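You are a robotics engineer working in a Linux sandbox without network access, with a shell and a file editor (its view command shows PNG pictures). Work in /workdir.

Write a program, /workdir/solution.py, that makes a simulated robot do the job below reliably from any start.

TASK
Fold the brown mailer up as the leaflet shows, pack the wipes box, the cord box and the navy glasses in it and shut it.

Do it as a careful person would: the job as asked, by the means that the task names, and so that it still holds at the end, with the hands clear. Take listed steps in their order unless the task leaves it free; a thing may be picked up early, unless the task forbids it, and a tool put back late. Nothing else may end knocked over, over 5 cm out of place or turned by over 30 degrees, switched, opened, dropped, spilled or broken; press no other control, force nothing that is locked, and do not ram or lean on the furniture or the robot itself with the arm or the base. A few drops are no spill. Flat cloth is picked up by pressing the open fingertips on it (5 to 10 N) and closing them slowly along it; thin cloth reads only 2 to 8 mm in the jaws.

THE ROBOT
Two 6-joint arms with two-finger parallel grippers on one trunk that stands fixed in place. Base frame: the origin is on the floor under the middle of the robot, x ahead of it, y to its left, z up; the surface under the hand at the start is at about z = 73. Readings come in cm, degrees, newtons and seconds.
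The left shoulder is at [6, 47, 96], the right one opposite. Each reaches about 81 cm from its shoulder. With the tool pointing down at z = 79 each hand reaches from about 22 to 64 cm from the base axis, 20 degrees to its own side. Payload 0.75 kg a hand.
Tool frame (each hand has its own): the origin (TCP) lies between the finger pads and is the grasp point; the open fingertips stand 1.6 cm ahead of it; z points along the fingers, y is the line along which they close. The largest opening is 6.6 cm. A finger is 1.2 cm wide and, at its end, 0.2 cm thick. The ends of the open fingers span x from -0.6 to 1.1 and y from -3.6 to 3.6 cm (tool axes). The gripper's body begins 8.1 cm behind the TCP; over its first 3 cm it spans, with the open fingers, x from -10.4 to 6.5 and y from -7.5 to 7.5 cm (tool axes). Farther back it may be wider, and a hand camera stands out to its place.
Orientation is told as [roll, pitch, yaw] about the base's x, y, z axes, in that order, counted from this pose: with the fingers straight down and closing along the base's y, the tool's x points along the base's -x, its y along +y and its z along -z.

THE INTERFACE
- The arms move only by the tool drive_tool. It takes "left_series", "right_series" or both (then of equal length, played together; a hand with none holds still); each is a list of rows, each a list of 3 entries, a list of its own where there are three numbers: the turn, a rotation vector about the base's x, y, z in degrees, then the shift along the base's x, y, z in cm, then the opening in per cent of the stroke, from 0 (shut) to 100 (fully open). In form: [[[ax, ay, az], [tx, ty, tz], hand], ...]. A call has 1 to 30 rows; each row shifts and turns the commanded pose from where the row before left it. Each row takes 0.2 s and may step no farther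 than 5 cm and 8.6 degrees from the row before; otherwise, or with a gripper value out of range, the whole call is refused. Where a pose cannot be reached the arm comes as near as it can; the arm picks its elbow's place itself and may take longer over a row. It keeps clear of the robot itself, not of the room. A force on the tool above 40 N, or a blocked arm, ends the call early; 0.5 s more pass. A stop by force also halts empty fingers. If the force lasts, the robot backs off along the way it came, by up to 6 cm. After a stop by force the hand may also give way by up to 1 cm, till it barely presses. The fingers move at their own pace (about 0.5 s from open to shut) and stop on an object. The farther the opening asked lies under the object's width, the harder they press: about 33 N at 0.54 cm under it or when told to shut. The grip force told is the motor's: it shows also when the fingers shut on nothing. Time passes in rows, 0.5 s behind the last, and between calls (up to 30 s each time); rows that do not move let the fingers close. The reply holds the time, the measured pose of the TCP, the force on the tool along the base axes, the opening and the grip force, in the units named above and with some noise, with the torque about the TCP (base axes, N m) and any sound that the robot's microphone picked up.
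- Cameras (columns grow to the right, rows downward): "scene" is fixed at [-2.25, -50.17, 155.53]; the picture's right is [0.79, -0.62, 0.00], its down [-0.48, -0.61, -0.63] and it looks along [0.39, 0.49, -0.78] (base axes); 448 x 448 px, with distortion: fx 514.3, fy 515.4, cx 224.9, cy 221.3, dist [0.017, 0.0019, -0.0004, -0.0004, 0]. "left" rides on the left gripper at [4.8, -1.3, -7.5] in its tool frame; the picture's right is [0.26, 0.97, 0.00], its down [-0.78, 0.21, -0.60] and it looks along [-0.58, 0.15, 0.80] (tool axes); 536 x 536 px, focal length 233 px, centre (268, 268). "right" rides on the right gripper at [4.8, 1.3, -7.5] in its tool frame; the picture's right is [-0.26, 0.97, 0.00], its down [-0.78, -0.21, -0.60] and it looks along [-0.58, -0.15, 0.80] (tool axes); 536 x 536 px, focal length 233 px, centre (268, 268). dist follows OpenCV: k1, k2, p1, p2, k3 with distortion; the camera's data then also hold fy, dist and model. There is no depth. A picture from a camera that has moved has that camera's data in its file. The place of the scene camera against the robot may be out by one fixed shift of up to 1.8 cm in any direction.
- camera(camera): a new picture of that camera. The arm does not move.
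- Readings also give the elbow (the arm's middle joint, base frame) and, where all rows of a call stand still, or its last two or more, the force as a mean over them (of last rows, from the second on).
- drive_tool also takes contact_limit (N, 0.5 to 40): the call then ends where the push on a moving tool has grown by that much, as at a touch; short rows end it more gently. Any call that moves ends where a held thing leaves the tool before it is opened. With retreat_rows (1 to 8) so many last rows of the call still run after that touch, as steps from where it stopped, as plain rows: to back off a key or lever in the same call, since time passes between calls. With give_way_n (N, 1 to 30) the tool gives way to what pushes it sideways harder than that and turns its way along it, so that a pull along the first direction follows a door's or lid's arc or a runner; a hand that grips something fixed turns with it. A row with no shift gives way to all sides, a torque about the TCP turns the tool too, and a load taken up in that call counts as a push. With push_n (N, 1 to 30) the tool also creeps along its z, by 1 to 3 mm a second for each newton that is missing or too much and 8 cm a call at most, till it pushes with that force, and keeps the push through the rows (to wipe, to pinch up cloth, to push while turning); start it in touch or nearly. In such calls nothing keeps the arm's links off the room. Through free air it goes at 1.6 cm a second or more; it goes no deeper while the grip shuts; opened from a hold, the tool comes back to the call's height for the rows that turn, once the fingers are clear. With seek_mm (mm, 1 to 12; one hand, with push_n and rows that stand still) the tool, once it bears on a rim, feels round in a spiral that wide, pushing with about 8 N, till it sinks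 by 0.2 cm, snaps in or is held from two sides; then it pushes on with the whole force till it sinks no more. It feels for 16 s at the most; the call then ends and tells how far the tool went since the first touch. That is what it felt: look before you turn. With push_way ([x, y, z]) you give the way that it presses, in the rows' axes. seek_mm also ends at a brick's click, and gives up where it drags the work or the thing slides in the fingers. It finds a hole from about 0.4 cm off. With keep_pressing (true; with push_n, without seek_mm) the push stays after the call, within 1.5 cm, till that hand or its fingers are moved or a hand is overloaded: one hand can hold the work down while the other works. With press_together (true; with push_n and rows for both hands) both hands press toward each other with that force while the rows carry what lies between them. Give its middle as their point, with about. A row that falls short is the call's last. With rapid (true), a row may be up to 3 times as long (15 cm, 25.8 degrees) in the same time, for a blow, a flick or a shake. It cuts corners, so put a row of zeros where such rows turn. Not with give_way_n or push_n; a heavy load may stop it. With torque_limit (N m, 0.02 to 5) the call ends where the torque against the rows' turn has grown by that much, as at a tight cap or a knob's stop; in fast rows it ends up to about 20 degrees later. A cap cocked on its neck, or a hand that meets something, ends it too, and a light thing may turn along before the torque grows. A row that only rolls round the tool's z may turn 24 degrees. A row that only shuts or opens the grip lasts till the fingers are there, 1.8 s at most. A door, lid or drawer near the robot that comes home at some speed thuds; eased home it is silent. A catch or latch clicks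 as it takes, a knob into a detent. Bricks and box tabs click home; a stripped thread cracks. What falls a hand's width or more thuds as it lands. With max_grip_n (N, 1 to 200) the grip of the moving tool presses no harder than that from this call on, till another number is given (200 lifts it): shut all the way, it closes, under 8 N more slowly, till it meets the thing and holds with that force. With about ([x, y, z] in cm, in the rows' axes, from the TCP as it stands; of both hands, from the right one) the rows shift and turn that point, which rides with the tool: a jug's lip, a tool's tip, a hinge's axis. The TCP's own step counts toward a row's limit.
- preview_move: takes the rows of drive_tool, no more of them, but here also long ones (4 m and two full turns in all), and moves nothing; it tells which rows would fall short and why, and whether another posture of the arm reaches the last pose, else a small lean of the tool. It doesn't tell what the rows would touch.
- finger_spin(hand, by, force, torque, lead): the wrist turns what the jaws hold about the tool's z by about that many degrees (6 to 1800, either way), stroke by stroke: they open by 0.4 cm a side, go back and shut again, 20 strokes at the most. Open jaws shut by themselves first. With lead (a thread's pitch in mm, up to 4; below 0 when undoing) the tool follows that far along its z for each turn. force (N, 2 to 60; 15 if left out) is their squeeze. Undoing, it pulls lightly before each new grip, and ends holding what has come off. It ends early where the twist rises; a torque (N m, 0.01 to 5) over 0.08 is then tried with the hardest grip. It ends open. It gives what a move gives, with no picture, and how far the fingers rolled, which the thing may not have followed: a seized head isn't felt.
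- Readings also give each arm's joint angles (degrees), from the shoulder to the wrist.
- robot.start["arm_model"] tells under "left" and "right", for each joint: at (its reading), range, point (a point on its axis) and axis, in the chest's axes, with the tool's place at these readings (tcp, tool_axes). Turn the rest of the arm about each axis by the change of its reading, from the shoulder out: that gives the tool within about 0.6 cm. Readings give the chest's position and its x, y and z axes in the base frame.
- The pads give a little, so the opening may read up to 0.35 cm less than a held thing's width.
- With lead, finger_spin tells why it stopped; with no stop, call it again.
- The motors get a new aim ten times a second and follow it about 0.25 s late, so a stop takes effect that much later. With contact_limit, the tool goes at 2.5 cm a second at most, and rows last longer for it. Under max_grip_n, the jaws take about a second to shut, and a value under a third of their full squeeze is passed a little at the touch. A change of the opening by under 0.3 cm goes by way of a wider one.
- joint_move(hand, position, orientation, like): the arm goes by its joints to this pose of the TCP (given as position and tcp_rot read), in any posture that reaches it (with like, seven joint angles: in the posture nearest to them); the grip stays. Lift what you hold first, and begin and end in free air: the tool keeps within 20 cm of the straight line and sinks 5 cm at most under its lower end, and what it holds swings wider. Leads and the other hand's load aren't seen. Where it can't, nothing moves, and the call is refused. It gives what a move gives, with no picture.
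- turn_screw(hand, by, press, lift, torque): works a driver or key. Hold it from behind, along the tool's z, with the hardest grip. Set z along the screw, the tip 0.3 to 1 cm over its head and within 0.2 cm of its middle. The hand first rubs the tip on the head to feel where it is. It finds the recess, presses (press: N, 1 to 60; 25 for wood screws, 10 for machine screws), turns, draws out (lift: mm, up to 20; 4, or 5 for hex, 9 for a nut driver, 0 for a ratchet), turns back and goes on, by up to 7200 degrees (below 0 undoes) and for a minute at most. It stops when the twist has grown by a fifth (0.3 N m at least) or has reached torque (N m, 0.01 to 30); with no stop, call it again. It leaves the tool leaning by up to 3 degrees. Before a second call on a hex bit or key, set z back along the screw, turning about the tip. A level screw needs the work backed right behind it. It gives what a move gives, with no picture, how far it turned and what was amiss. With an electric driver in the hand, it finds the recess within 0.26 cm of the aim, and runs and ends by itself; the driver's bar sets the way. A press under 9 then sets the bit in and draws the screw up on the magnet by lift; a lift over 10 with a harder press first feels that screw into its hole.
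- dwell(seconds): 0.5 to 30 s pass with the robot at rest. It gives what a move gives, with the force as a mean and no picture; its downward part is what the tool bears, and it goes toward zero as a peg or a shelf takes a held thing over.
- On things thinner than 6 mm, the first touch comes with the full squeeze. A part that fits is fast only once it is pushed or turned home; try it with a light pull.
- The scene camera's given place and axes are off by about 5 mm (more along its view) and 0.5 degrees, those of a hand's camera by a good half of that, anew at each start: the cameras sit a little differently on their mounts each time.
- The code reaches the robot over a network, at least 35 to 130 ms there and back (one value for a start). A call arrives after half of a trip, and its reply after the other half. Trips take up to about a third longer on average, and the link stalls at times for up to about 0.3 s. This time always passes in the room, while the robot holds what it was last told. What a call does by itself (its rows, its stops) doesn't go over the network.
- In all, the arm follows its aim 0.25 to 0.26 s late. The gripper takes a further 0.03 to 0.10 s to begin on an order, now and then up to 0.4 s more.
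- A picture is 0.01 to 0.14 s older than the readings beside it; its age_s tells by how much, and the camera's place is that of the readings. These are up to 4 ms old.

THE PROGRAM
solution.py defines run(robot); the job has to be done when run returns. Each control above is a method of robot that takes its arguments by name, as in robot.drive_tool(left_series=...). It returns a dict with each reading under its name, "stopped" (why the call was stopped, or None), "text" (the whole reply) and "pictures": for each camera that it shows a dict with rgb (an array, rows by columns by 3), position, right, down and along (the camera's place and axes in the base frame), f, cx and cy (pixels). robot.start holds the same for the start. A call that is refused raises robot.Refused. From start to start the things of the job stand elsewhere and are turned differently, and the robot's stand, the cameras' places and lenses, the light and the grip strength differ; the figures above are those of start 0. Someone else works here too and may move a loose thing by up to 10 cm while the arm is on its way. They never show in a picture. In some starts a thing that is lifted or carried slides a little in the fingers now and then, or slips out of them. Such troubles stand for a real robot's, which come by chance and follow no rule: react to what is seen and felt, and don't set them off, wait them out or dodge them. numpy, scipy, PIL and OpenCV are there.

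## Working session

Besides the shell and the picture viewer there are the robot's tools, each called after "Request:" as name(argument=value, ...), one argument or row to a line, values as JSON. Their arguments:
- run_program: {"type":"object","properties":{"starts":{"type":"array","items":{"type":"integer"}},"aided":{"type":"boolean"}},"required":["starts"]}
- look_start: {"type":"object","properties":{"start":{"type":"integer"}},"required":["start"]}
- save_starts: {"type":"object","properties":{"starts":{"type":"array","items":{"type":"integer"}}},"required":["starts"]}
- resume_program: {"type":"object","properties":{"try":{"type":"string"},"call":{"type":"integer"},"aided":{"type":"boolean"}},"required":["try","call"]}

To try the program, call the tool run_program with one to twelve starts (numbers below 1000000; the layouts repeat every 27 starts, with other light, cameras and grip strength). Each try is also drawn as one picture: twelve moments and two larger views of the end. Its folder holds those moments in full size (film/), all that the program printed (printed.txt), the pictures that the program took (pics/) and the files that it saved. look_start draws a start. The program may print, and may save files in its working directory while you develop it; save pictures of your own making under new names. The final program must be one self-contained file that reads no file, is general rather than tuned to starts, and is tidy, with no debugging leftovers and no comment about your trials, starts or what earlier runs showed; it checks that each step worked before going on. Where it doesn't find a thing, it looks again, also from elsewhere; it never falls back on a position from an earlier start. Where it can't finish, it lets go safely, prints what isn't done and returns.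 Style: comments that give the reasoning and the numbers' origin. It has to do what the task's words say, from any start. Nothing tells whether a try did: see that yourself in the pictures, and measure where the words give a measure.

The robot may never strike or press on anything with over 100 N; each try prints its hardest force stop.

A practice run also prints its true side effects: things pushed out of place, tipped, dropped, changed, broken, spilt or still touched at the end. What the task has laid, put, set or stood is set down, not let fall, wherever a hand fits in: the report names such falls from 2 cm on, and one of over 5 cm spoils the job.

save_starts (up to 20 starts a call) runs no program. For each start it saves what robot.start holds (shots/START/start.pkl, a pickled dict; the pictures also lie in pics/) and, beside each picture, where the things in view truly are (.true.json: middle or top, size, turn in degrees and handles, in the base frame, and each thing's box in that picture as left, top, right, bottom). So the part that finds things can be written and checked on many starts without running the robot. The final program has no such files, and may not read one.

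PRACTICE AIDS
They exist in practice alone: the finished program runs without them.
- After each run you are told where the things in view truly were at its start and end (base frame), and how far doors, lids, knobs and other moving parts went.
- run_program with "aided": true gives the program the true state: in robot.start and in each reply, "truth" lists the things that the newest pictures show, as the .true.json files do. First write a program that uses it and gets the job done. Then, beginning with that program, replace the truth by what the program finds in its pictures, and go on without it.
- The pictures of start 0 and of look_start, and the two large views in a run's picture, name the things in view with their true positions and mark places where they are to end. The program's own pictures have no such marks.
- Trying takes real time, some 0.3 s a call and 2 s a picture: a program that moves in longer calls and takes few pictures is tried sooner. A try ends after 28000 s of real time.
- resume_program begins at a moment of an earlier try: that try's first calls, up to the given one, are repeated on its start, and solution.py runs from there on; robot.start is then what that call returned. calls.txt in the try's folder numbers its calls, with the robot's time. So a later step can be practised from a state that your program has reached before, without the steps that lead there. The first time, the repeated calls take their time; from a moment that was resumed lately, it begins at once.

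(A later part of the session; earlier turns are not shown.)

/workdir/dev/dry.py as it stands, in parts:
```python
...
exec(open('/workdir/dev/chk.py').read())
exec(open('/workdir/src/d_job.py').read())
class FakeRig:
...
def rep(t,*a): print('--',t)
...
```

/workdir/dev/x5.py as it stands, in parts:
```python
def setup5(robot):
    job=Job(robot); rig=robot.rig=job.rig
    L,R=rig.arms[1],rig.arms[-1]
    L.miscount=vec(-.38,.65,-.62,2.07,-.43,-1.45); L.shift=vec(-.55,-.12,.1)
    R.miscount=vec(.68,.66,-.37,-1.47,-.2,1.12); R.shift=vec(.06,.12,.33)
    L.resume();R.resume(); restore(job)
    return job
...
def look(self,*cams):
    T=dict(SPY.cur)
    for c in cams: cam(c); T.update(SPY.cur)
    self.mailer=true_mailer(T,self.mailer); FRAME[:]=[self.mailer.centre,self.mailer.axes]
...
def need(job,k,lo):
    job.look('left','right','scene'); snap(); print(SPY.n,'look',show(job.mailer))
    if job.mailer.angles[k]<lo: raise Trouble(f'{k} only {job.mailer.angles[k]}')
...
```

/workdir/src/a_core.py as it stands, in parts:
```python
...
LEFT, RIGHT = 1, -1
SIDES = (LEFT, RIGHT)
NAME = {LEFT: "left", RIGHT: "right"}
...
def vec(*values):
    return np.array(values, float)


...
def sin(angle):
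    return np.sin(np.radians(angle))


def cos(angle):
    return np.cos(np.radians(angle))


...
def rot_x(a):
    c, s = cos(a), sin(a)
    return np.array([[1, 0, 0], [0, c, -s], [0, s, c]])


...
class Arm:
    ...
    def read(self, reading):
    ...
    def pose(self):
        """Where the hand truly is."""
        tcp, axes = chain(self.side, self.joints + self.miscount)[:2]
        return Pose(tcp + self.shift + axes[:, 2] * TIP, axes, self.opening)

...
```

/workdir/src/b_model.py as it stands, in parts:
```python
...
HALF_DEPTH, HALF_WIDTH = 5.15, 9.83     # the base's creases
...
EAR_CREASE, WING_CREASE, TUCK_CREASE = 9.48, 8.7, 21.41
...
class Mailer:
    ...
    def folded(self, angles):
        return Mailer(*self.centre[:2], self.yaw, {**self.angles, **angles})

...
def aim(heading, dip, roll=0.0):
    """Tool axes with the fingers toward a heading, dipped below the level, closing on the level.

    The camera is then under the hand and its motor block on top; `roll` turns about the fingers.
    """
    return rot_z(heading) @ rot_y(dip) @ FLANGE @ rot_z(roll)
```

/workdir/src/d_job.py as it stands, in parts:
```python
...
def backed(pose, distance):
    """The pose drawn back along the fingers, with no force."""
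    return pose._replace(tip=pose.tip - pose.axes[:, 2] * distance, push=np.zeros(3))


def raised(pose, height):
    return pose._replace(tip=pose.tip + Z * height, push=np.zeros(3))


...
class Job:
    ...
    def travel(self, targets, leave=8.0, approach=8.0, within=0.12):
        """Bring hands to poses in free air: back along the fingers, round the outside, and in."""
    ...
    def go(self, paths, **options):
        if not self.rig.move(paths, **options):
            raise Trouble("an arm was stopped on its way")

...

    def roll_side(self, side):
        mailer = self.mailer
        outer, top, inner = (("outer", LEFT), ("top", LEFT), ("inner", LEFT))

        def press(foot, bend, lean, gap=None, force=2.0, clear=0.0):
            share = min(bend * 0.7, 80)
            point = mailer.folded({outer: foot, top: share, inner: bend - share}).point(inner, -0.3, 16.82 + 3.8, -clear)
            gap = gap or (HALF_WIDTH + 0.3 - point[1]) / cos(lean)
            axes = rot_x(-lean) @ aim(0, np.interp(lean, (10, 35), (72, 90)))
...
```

View /workdir/out/a.png

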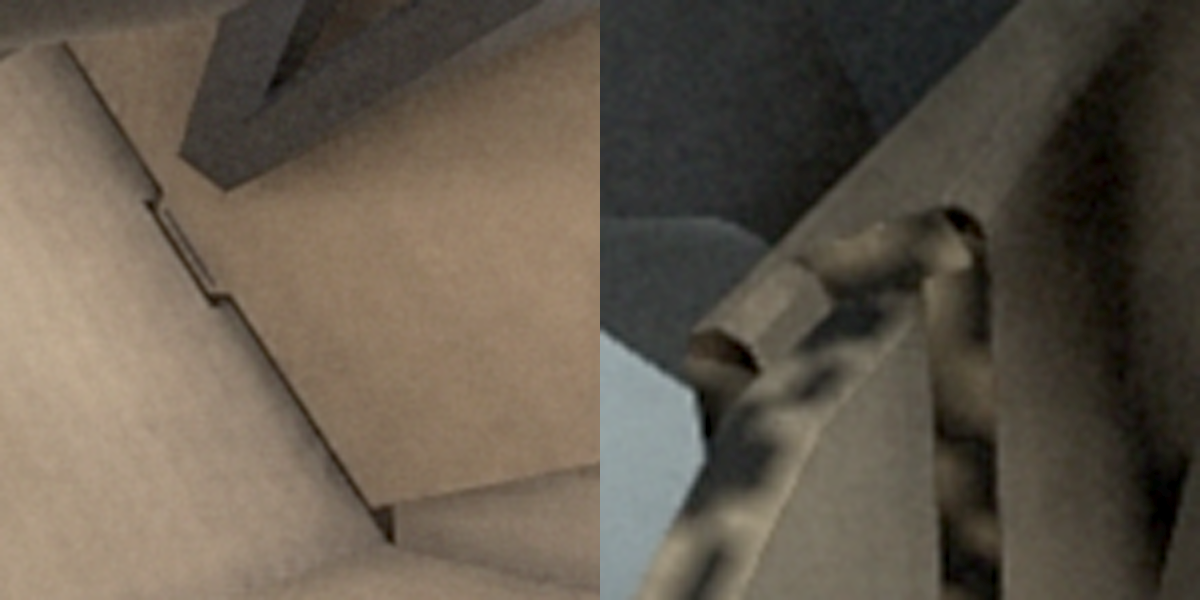

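```bash
cd /workdir && cat > dev/e18.py <<'E'
def two_hand(self,side):
    mailer=self.mailer
    outer, top, inner = (("outer", LEFT), ("top", LEFT), ("inner", LEFT))
    def near(angles, push, radius=1.3, clear=0.0, lean=42):
        point = mailer.folded(dict(zip((outer, top, inner), angles))).point(inner, -0.5, 16.82 + radius, -clear)
        return mailer.pose(side, point, rot_x(-lean) @ aim(0, 90), 0, (0, *push))
    def far(angle, force, clear=0.0):
        point = mailer.folded({outer:90, top:72, inner:angle}).point(inner, -1.2, 16.82 + 4.8, -clear)
        return mailer.pose(-side, point*(1,-1,1), aim(-90,50,180), 0, force*vec(0,sin(162+angle)*1,cos(162+angle)), (0.4,0,0))
    self.travel({side: near((41,29,16),(0,0),clear=1.5)}, leave=0, approach=0, within=0.3)
    self.go({side:[near((60,35,16),(-1,0)), near((88,45,16),(-2,0)), near((91,66,26),(-1,-6),radius=1.0)]},pace=0.8)
    rep('fold',side)
    self.go({side:[near((90,68,20),(2,-8),radius=0.4),near((90,70,20),(0,-22),radius=0.0)]},pace=0.2,rest=2)
    rep('press',side)
    a=self.arms[-side].goal
    self.go({-side:[raised(a,1),backed(a,7),backed(far(0,0,1),2),far(0,0,1)]})
    self.look('scene',NAME[-side])
    self.go({-side:[far(a,2.5) for a in (25,45,65,85)]},pace=0.7)
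    rep('85',*SIDES)
    self.go({-side:[far(100,3)]},pace=0.3)
    rep('100',*SIDES)
    self.go({-side:[far(108,5)]},pace=0.2,rest=2)
    self.look('scene',NAME[-side])
    rep('108',*SIDES)
    self.go({side:[near((90,72,20),(-5,-30),radius=0.0)],-side:[far(108,8)]},pace=0.2,rest=3)
    rep('hard',*SIDES)
    self.go({-side:[far(108,0),far(70,0)]},pace=1,rest=1)
    rep('far off',*SIDES)
    self.go({side:[raised(self.arms[side].goal,0),raised(self.arms[side].goal,3)]},pace=1,rest=1)
    rep('near off',*SIDES)
def main(robot):
    job=setup5(robot); job.look(); two_hand(job,1); need(job,("inner",1),10)
E
python3 dev/dry.py "exec(open('dev/e18.py').read()); start(Mailer(34.7,0,-5,{'back':61,'front':67,'lid':17,**EARS(80)})); job.hold_down(-1,(-0.3,3.2),rot_x(-22)@aim(0,82,180)); two_hand(job,1)" | tail -24 | cut -c1-200; ./mk e18 33 144
```

```text
[0.3 8.8 6.9]: [l q[-38 29 112 -72 36 27]] [r q[ 55 39 98 11 20 -128] rail/front ear=0.9] hands 9.4 fin-1/rail
[0.3 9.2 6.8]: [l q[-38 29 113 -73 36 28]] [r q[ 55 39 98 11 20 -128] rail/front ear=0.9] hands 9.8 fin-1/rail
-- press
[-0. -3.2 1.4]: [l q[-38 29 113 -73 36 28]] [r q[ 55 38 98 10 21 -127]] hands 10.1 fin-1/rail
[-1.2 -5.7 6.8]: [l q[-38 29 113 -73 36 28]] [r q[ 55 27 105 9 25 -126]] hands 12.3 rail/rail
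[-0.9 3.5 10.5]: [l q[-38 29 113 -73 36 28]] [r q[ 54 33 94 49 26 109]] hands 6.1 fin-1/tip
[-0.8 4.7 9. ]: [l q[-38 29 113 -73 36 28]] [r q[ 55 36 91 50 25 109]] hands 4.5 tip/tip
[-0.8 4.2 6. ]: [l q[-38 29 113 -73 36 28]] [r q[54 39 93 58 23 99] block/front ear=1.2] hands 4.6 tip/tip
[-0.8 4.6 4.4]: [l q[-38 29 113 -73 36 28]] [r q[55 42 92 61 22 96] block/front ear=-0.4] hands 4.6 tip/tip
[-0.7 5.6 3. ]: [l q[-38 29 113 -73 36 28]] [r q[55 45 89 62 21 97] block/front ear=-1.1] hands 4.3 tip/fin+1
[-0.6 6.9 2. ]: [l q[-38 29 113 -73 36 28]] [r q[ 56 48 85 59 21 100] block/front ear=-0.9] hands 3.3 tip/fin+1
-- 85
[-0.5 8.1 1.7]: [l q[-38 29 113 -73 36 28]] [r q[ 57 50 81 56 22 104] rail/front=1.0 block/front ear=0.1] hands 2.4 tip/fin+1
-- 100
[-0.4 8.8 1.6]: [l q[-38 29 113 -73 36 28]] [r q[ 57 51 79 54 22 106] rail/front=1.0 block/front ear=0.6] hands 1.8 tip/fin+1
-- 108
[0.3 9.2 6.8]: [l q[-38 29 113 -73 36 28]] [r q[ 57 51 79 54 22 106] rail/front=1.0 block/front ear=0.6] hands 1.8 tip/fin+1
-- hard
[-0.4 8.8 1.6]: [l q[-38 29 113 -73 36 28]] [r q[ 57 51 79 54 22 106] rail/front=1.0 block/front ear=0.6] hands 1.8 tip/fin+1
[-0.7 5.9 2.7]: [l q[-38 29 113 -73 36 28]] [r q[56 45 88 61 21 97] block/front ear=-1.1] hands 4.1 tip/fin+1
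-- far off
[0.3 9.2 6.8]: [l q[-38 29 113 -73 36 28]] [r q[56 45 88 61 21 97] block/front ear=-1.1] hands 4.1 tip/fin+1
[0.3 9.2 9.8]: [l q[-38 25 113 -67 38 21]] [r q[56 45 88 61 21 97] block/front ear=-1.1] hands 4.7 fin-1/cam
-- near off
```

```bash
cd /workdir && sed -i 's/aim(-90,50,180)/aim(-90,58,180)/; s/16.82 + 4.8/16.82 + 4.3/' dev/e18.py && python3 dev/dry.py "exec(open('dev/e18.py').read()); start(Mailer(34.7,0,-5,{'back':61,'front':67,'lid':17,**EARS(80)})); job.hold_down(-1,(-0.3,3.2),rot_x(-22)@aim(0,82,180)); two_hand(job,1)" | tail -15 | head -6| cut -c1-200; ./mk e18 33 144
```

```text
[-0.7 5.9 3.4]: [l q[-38 29 113 -73 36 28]] [r q[ 57 45 82 32 28 126] block/front ear=1.1] hands 3.5 tip/fin+1
[-0.6 7.1 2.5]: [l q[-38 29 113 -73 36 28]] [r q[ 58 48 78 31 28 128]] hands 2.5 tip/fin+1
-- 85
[-0.5 8.2 2.2]: [l q[-38 29 113 -73 36 28]] [r q[ 58 50 74 29 29 131]] hands 1.5 tip/fin+1
-- 100
[-0.4 8.7 2.1]: [l q[-38 29 113 -73 36 28]] [r q[ 58 51 72 28 30 132]] hands 1.0 tip/fin+1
```

Request:
resume_program(
  try="033_start5",
  call=144,
  aided=true,
)

```text
start 5: the program ran to its end; ended at 336 s after 18 calls; force stops 0; side effects: order box left inner is still touched; picture: runs/036_start5/film.png
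truly, at the start (base frame, cm): brown mailer middle [33.8, 1.3, 73.1], turned -87.0 degrees; wipes box middle [56.7, -19.9, 73.8], turned 136.0 degrees; brown mailer inside top [34.2, 1.4, 73.3], turned -87.0 degrees; cord box middle [57.9, 21.3, 73.8], turned 0.0 degrees; navy glasses middle [33.9, -26.8, 74.3], turned -11.0 degrees; brown mailer left outer wall middle [33.1, 14.3, 73.1], turned to -0.0 degrees (shut 90.0, open 0.0); brown mailer left back ear middle [41.3, 13.5, 73.1], turned to 0.0 degrees (shut 90.0, open 0.0); brown mailer left wall top middle [32.9, 17.8, 73.1], turned to -0.0 degrees (shut 90.0, open 0.0); brown mailer back wall middle [42.1, 1.8, 73.1], turned to -0.0 degrees (shut 90.0, open 0.0); brown mailer left front ear middle [25.0, 12.6, 73.1], turned to -0.0 degrees (shut 90.0, open 0.0); brown mailer front wall middle [25.5, 0.9, 73.1], turned to -0.0 degrees (shut 90.0, open 0.0); navy glasses right temple middle [33.5, -25.9, 73.8], turned to 87.6 degrees (shut 88.0, open 0.0); brown mailer left inner wall middle [32.7, 21.2, 73.1], turned to -0.0 degrees (shut 90.0, open 0.0); navy glasses left temple middle [34.5, -26.0, 73.2], turned to 85.0 degrees (shut 85.0, open 0.0); brown mailer left lid wing middle [49.6, 13.2, 73.1], turned to 0.0 degrees (shut 90.0, open 0.0); orange sunglasses middle [39.6, -44.9, 73.9], turned -87.0 degrees
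truly, at the end (base frame, cm): brown mailer middle [34.4, 1.2, 73.1], turned -98.0 degrees; wipes box middle [56.7, -19.9, 73.8], turned 136.0 degrees; brown mailer inside top [34.8, 1.1, 73.3], turned -98.0 degrees; cord box middle [57.9, 21.3, 73.8], turned 0.0 degrees; navy glasses middle [33.9, -26.8, 74.3], turned -11.0 degrees; brown mailer left inner wall middle [35.4, 8.5, 77.7], turned to 73.5 degrees (shut 90.0, open 0.0); brown mailer left wall top middle [35.7, 11.0, 79.6], turned to 62.8 degrees (shut 90.0, open 0.0); brown mailer left outer wall middle [35.7, 11.1, 76.3], turned to 86.5 degrees (shut 90.0, open 0.0); brown mailer left front ear middle [31.3, 11.2, 76.8], turned to 87.7 degrees (shut 90.0, open 0.0); brown mailer front wall middle [28.0, 2.0, 76.0], turned to 65.4 degrees (shut 90.0, open 0.0); brown mailer left back ear middle [40.2, 10.1, 76.9], turned to 87.5 degrees (shut 90.0, open 0.0); brown mailer back wall middle [41.0, 0.3, 75.9], turned to 61.0 degrees (shut 90.0, open 0.0); brown mailer left lid wing middle [45.3, 10.8, 83.5], turned to -7.1 degrees (shut 90.0, open 0.0); brown mailer lid middle [43.6, 0.0, 83.5], turned to 16.8 degrees (shut 90.0, open 0.0); brown mailer right front ear middle [28.8, -7.7, 76.8], turned to 88.3 degrees (shut 90.0, open 0.0); brown mailer right back ear middle [37.7, -9.4, 76.8], turned to 75.5 degrees (shut 90.0, open 0.0)
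truly, parts that move: brown mailer left outer wall turns from 90 (shut) to 0 (open) degrees: -0 at the start, -0 to 89.1 on the way, 86.5 at the end; brown mailer left back ear turns from 90 (shut) to 0 (open) degrees: 0 at the start, 0 to 89 on the way, 87.5 at the end; brown mailer left wall top turns from 90 (shut) to 0 (open) degrees: -0 at the start, -0 to 75.6 on the way, 62.8 at the end; brown mailer back wall turns from 90 (shut) to 0 (open) degrees: -0 at the start, -0 to 61 on the way, 61 at the end; brown mailer left front ear turns from 90 (shut) to 0 (open) degrees: -0 at the start, -0 to 88.9 on the way, 87.7 at the end; brown mailer front wall turns from 90 (shut) to 0 (open) degrees: -0 at the start, -0 to 65.6 on the way, 65.4 at the end; navy glasses right temple turns from 88 (shut) to 0 (open) degrees: 87.6 at the start, 87.6 to 87.6 on the way, 87.6 at the end; brown mailer left inner wall turns from 90 (shut) to 0 (open) degrees: -0 at the start, -0 to 105.1 on the way, 73.5 at the end
146 fold: l p[-0.71 8.02 6.55] e[-0.21 -0.05 -0.26] F[-2. 1. 4.] g0.0 | M[34.8, 0.0, 73.1] -5 t0 bw=61 fw=66 lbe=87 lfe=88 liw=32 llw=-7 low=86 lwt=73 rbe=76 rfe=88
147 press: l p[-0.88 8.91 6.56] e[-0.38 -0.26 -0.27] F[ 3. -6. 12.] g0.0 | M[34.8, 0.1, 73.1] -5 t0 bw=61 fw=66 lbe=85 lfe=86 liw=33 llw=-7 low=83 lwt=76 rbe=76 rfe=88
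152 85: l p[-0.82 9.41 6.21] e[-0.41 0.39 -0.62] F[-1. 0. 14.] g0.0 r p[-1.19 6.73 2.42] e[-0.08 -0.13 -0.12] F[-2. -7. 3.] g0.0 | M[34.8, 0.4, 74.6] -5 t8 bw=61 fw=65 lbe=88 lfe=88 liw=81 llw=-7 low=88 lwt=72 l=17 rbe=76 rfe=116
153 100: l p[-0.76 9.55 6.22] e[-0.35 0.53 -0.61] F[-2. 2. 16.] g0.0 r p[-1.16 7.65 1.93] e[-0.05 -0.28 -0.28] F[ -2. -10. 3.] g0.0 | M[34.8, 0.5, 74.7] -5 t9 bw=61 fw=65 lbe=89 lfe=89 liw=95 llw=-7 low=89 lwt=70 l=17 rbe=76 rfe=127
156 108: l p[-0.8 9.14 6.26] e[-0.23 0.7 -0.57] F[-1. 3. 16.] g0.0 r p[-1.22 7.73 1.82] e[ 0.02 -0.18 -0.33] F[ -1. -10. 1.] g0.0 | M[34.5, 0.8, 74.6] -7 t9 bw=61 fw=65 lbe=89 lfe=89 liw=103 llw=-7 low=89 lwt=66 l=17 rbe=76 rfe=124
157 hard: l p[-0.78 8.98 6.28] e[-0.22 0.55 -0.53] F[-1. 4. 23.] g0.0 r p[-1.21 7.84 1.92] e[ 0.03 -0.07 -0.22] F[ -1. -10. -0.] g0.0 | M[34.5, 0.8, 74.3] -8 t7 bw=61 fw=65 lbe=89 lfe=89 liw=105 llw=-7 low=89 lwt=65 l=17 rbe=76 rfe=123
158 far off: l p[-0.78 8.86 6.26] e[-0.22 0.44 -0.55] F[ 2. 0. 21.] g0.0 r p[-1.22 5.16 2.57] e[-0.09 -0.14 -0.58] F[ 2. 3. -2.] g0.0 | M[34.4, 0.8, 74.0] -8 t5 bw=61 fw=65 lbe=88 lfe=89 liw=75 llw=-7 low=88 lwt=69 l=17 rbe=76 rfe=92
159 near off: l p[-0.51 8.42 9.75] e[ 0.05 -0. -0.06] F[-0. -0. -1.] g0.0 r p[-1.21 5.15 2.67] e[-0.08 -0.14 -0.48] F[ 0. 2. -1.] g0.0 | M[34.4, 1.2, 73.1] -8 t0 bw=61 fw=65 lbe=88 lfe=88 liw=74 llw=-7 low=86 lwt=63 l=17 rbe=76 rfe=88
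162 look M[34.38  1.17] -7.8 front=65 back=61 lid=17 beL=88 feL=88 oL=86 tL=63 iL=74 wL=-7 beR=76 feR=88
```

```bash
cd /workdir && python3 - <<'E'
s=open('src/d_job.py').read()
i=s.index("    def roll_side")
s=s[:i]+'''    def clamp(self, side, gap, height=1.6, force=0.0):
        return self.mailer.pose(side, (3.5, EAR_CREASE, height), aim(0, 52, 180), gap, -force * Z)

    def roll_side(self, side):
        mailer = self.mailer
        outer, top, inner = (("outer", LEFT), ("top", LEFT), ("inner", LEFT))

        def press(foot, bend, lean, gap=None, force=2.0, clear=0.0):
            share = min(bend * 0.7, 72)
            point = mailer.folded({outer: foot, top: share, inner: bend - share}).point(inner, 3.3, 16.82 + 3.8, -clear)
            gap = gap or (HALF_WIDTH + 0.3 - point[1]) / cos(lean)
            axes = rot_x(-lean) @ aim(0, np.interp(bend, (95, 160), (75, 52)), 180)
            return mailer.pose(side, point, axes, gap, force * vec(0, -max(0, sin(foot + bend)), cos(foot + bend)), (0, -gap / 2, 0))

        foot, bend = mailer.angles["outer", side], mailer.angles["inner", side] + mailer.angles["top", side]
        first = press(foot, bend, 14, 5.6, 0, 3.0)
        self.travel({side: first}, leave=3, approach=3, within=0.3)
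        self.go({side: [press(foot + 15, bend, 14, 5.6, 1, 0.6), press(70, bend + 5, 14, 5.6), press(85, bend + 15, 14, 5.6),
                        press(88, 95, 14, 5.2)]}, pace=1.0)
        rep('95', side)
        self.go({side: [press(88, 120, 12), press(88, 140, 9), press(89, 160, 5, force=0)]}, pace=0.5)
        rep('160', side)
        self.go({side: [self.clamp(side, 1.3, 2.6)]}, pace=0.3, rest=2)
        rep('gap 1.3', side)
'''
open('src/d_job.py','w').write(s)
E
cat > dev/e19.py <<'E'
def main(robot):
    self=job=setup5(robot); job.look(); side=1
    job.roll_side(side)
    for h,f,g in((1.8,3,1.15),(1.2,6,1.15),(1.0,15,1.1),(1.0,25,1.0),(1.0,25,0.7)):
        self.go({side:[self.clamp(side,g,h,f)]},pace=0.3,rest=3); rep(f'{h} {f} {g}',side)
    job.look('scene','left','right')
    self.go({side:[self.clamp(side,1.0,1.4,3)]},pace=0.3,rest=3); rep('eased',side)
E
python3 dev/dry.py "start(Mailer(34.7,0,-5,{'back':61,'front':67,'lid':17,**EARS(80),('outer',1):41,('top',1):29,('inner',1):16})); job.hold_down(-1,(-0.3,3.2),rot_x(-22)@aim(0,82,180)); job.roll_side(1); job.go({1:job.clamp(1,1,1.1)})" | tail -16 | cut -c1-200; ./mk e19 33 144
```

```text
[-0.2 22.6 17.6]: [l q[-26 1 122 -37 49 -33]] [r q[ 55 39 98 11 20 -128] rail/front ear=0.9] hands 20.9 tip/rail
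[-0.1 22.1 13. ]: [l q[-34 6 124 -22 37 58]] [r q[ 55 39 98 11 20 -128] rail/front ear=0.9] hands 19.8 block/rail
[ 3.9 15.9 12. ]: [l q[-43 15 112 -3 32 142]] [r q[ 55 39 98 11 20 -128] rail/front ear=0.9] hands 12.9 fin+1/rail
[ 4.6 15.1 9.2]: [l q[-43 20 111 -3 29 142]] [r q[ 55 39 98 11 20 -128] rail/front ear=0.9] hands 11.6 fin+1/rail
[ 4.2 10.3 10.6]: [l q[-48 23 102 1 34 134]] [r q[ 55 39 98 11 20 -128] rail/front ear=0.9] hands 7.3 fin+1/rail
[ 3.9 7. 10.8]: [l q[-51 27 96 3 37 130]] [r q[ 55 39 98 11 20 -128] rail/front ear=0.9] hands 4.1 fin+1/rail
[ 3.7 3.9 10. ]: [l q[-54 31 90 4 39 126]] [r q[ 55 39 98 11 20 -128] rail/front ear=0.9] hands 0.9 fin+1/rail
[3.6 2.8 7.3]: [l q[-55 35 88 5 36 125]] [r q[ 55 39 98 11 20 -128] rail/front ear=0.9] hands 0.1 fin+1/rail
-- 95
[3.6 3.6 5.5]: [l q[-58 36 94 26 29 104]] [r q[ 55 39 98 11 20 -128] rail/front ear=0.9] hands 0.1 fin+1/rail
[3.7 4.7 4.2]: [l q[-61 37 98 47 28 83]] [r q[ 55 39 98 11 20 -128] rail/front ear=0.9] hands 0.0 rail/rail
[3.9 6.3 3.3]: [l q[-63 38 101 66 32 65] rail/inner=0.3] [r q[ 55 39 98 11 20 -128] rail/front ear=0.9] hands 0.0 rail/rail
-- 160
[4.3 9.1 2.6]: [l q[-62 38 104 66 34 68] block/front=1.1 fin-1/back ear=-0.4 block/front ear=1.0 rail/inner=-1.6] [r q[ 55 39 98 11 20 -128] rail/front ear=0.9] hands 1.6 rail/rail
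-- gap 1.3
[4.3 9.1 1.1]: [l q[-62 40 104 69 33 65] block/front=-0.1 fin-1/back ear=-1.4 block/front ear=0.1 rail/front ear=0.4 fin-1/front ear=0.0 rail/inner=-2.3] [r q[ 55 39 98 11 20 -128] rail/front ear=0.9]
```

```bash
cd /workdir && ls && wc -l src/*.py dev/*.py
```

```text
__pycache__
dev
mk
out
p
pics
runs
shots
solution.py
src
start0
  288 src/a_core.py
   92 src/b_model.py
  278 src/d_job.py
   17 dev/an.py
    8 dev/c1.py
   24 dev/cal1.py
   24 dev/cal2.py
   23 dev/cal3.py
   66 dev/chk.py
   25 dev/dry.py
   13 dev/e01.py
   19 dev/e02.py
   22 dev/e03.py
   24 dev/e04.py
    9 dev/e05.py
   20 dev/e06.py
   25 dev/e07.py
   36 dev/e08.py
   18 dev/e09.py
   20 dev/e10.py
    8 dev/e11.py
   14 dev/e12.py
   19 dev/e13.py
   25 dev/e14.py
    8 dev/e15.py
   10 dev/e16.py
   17 dev/e17.py
   32 dev/e18.py
    7 dev/e19.py
   52 dev/fit0.py
   42 dev/gen_cal.py
   39 dev/geo.py
   25 dev/lib0.py
  123 dev/lib1.py
   29 dev/mont.py
   20 dev/summ.py
   22 dev/u.py
   58 dev/wrap.py
   31 dev/x5.py
 1632 total
```

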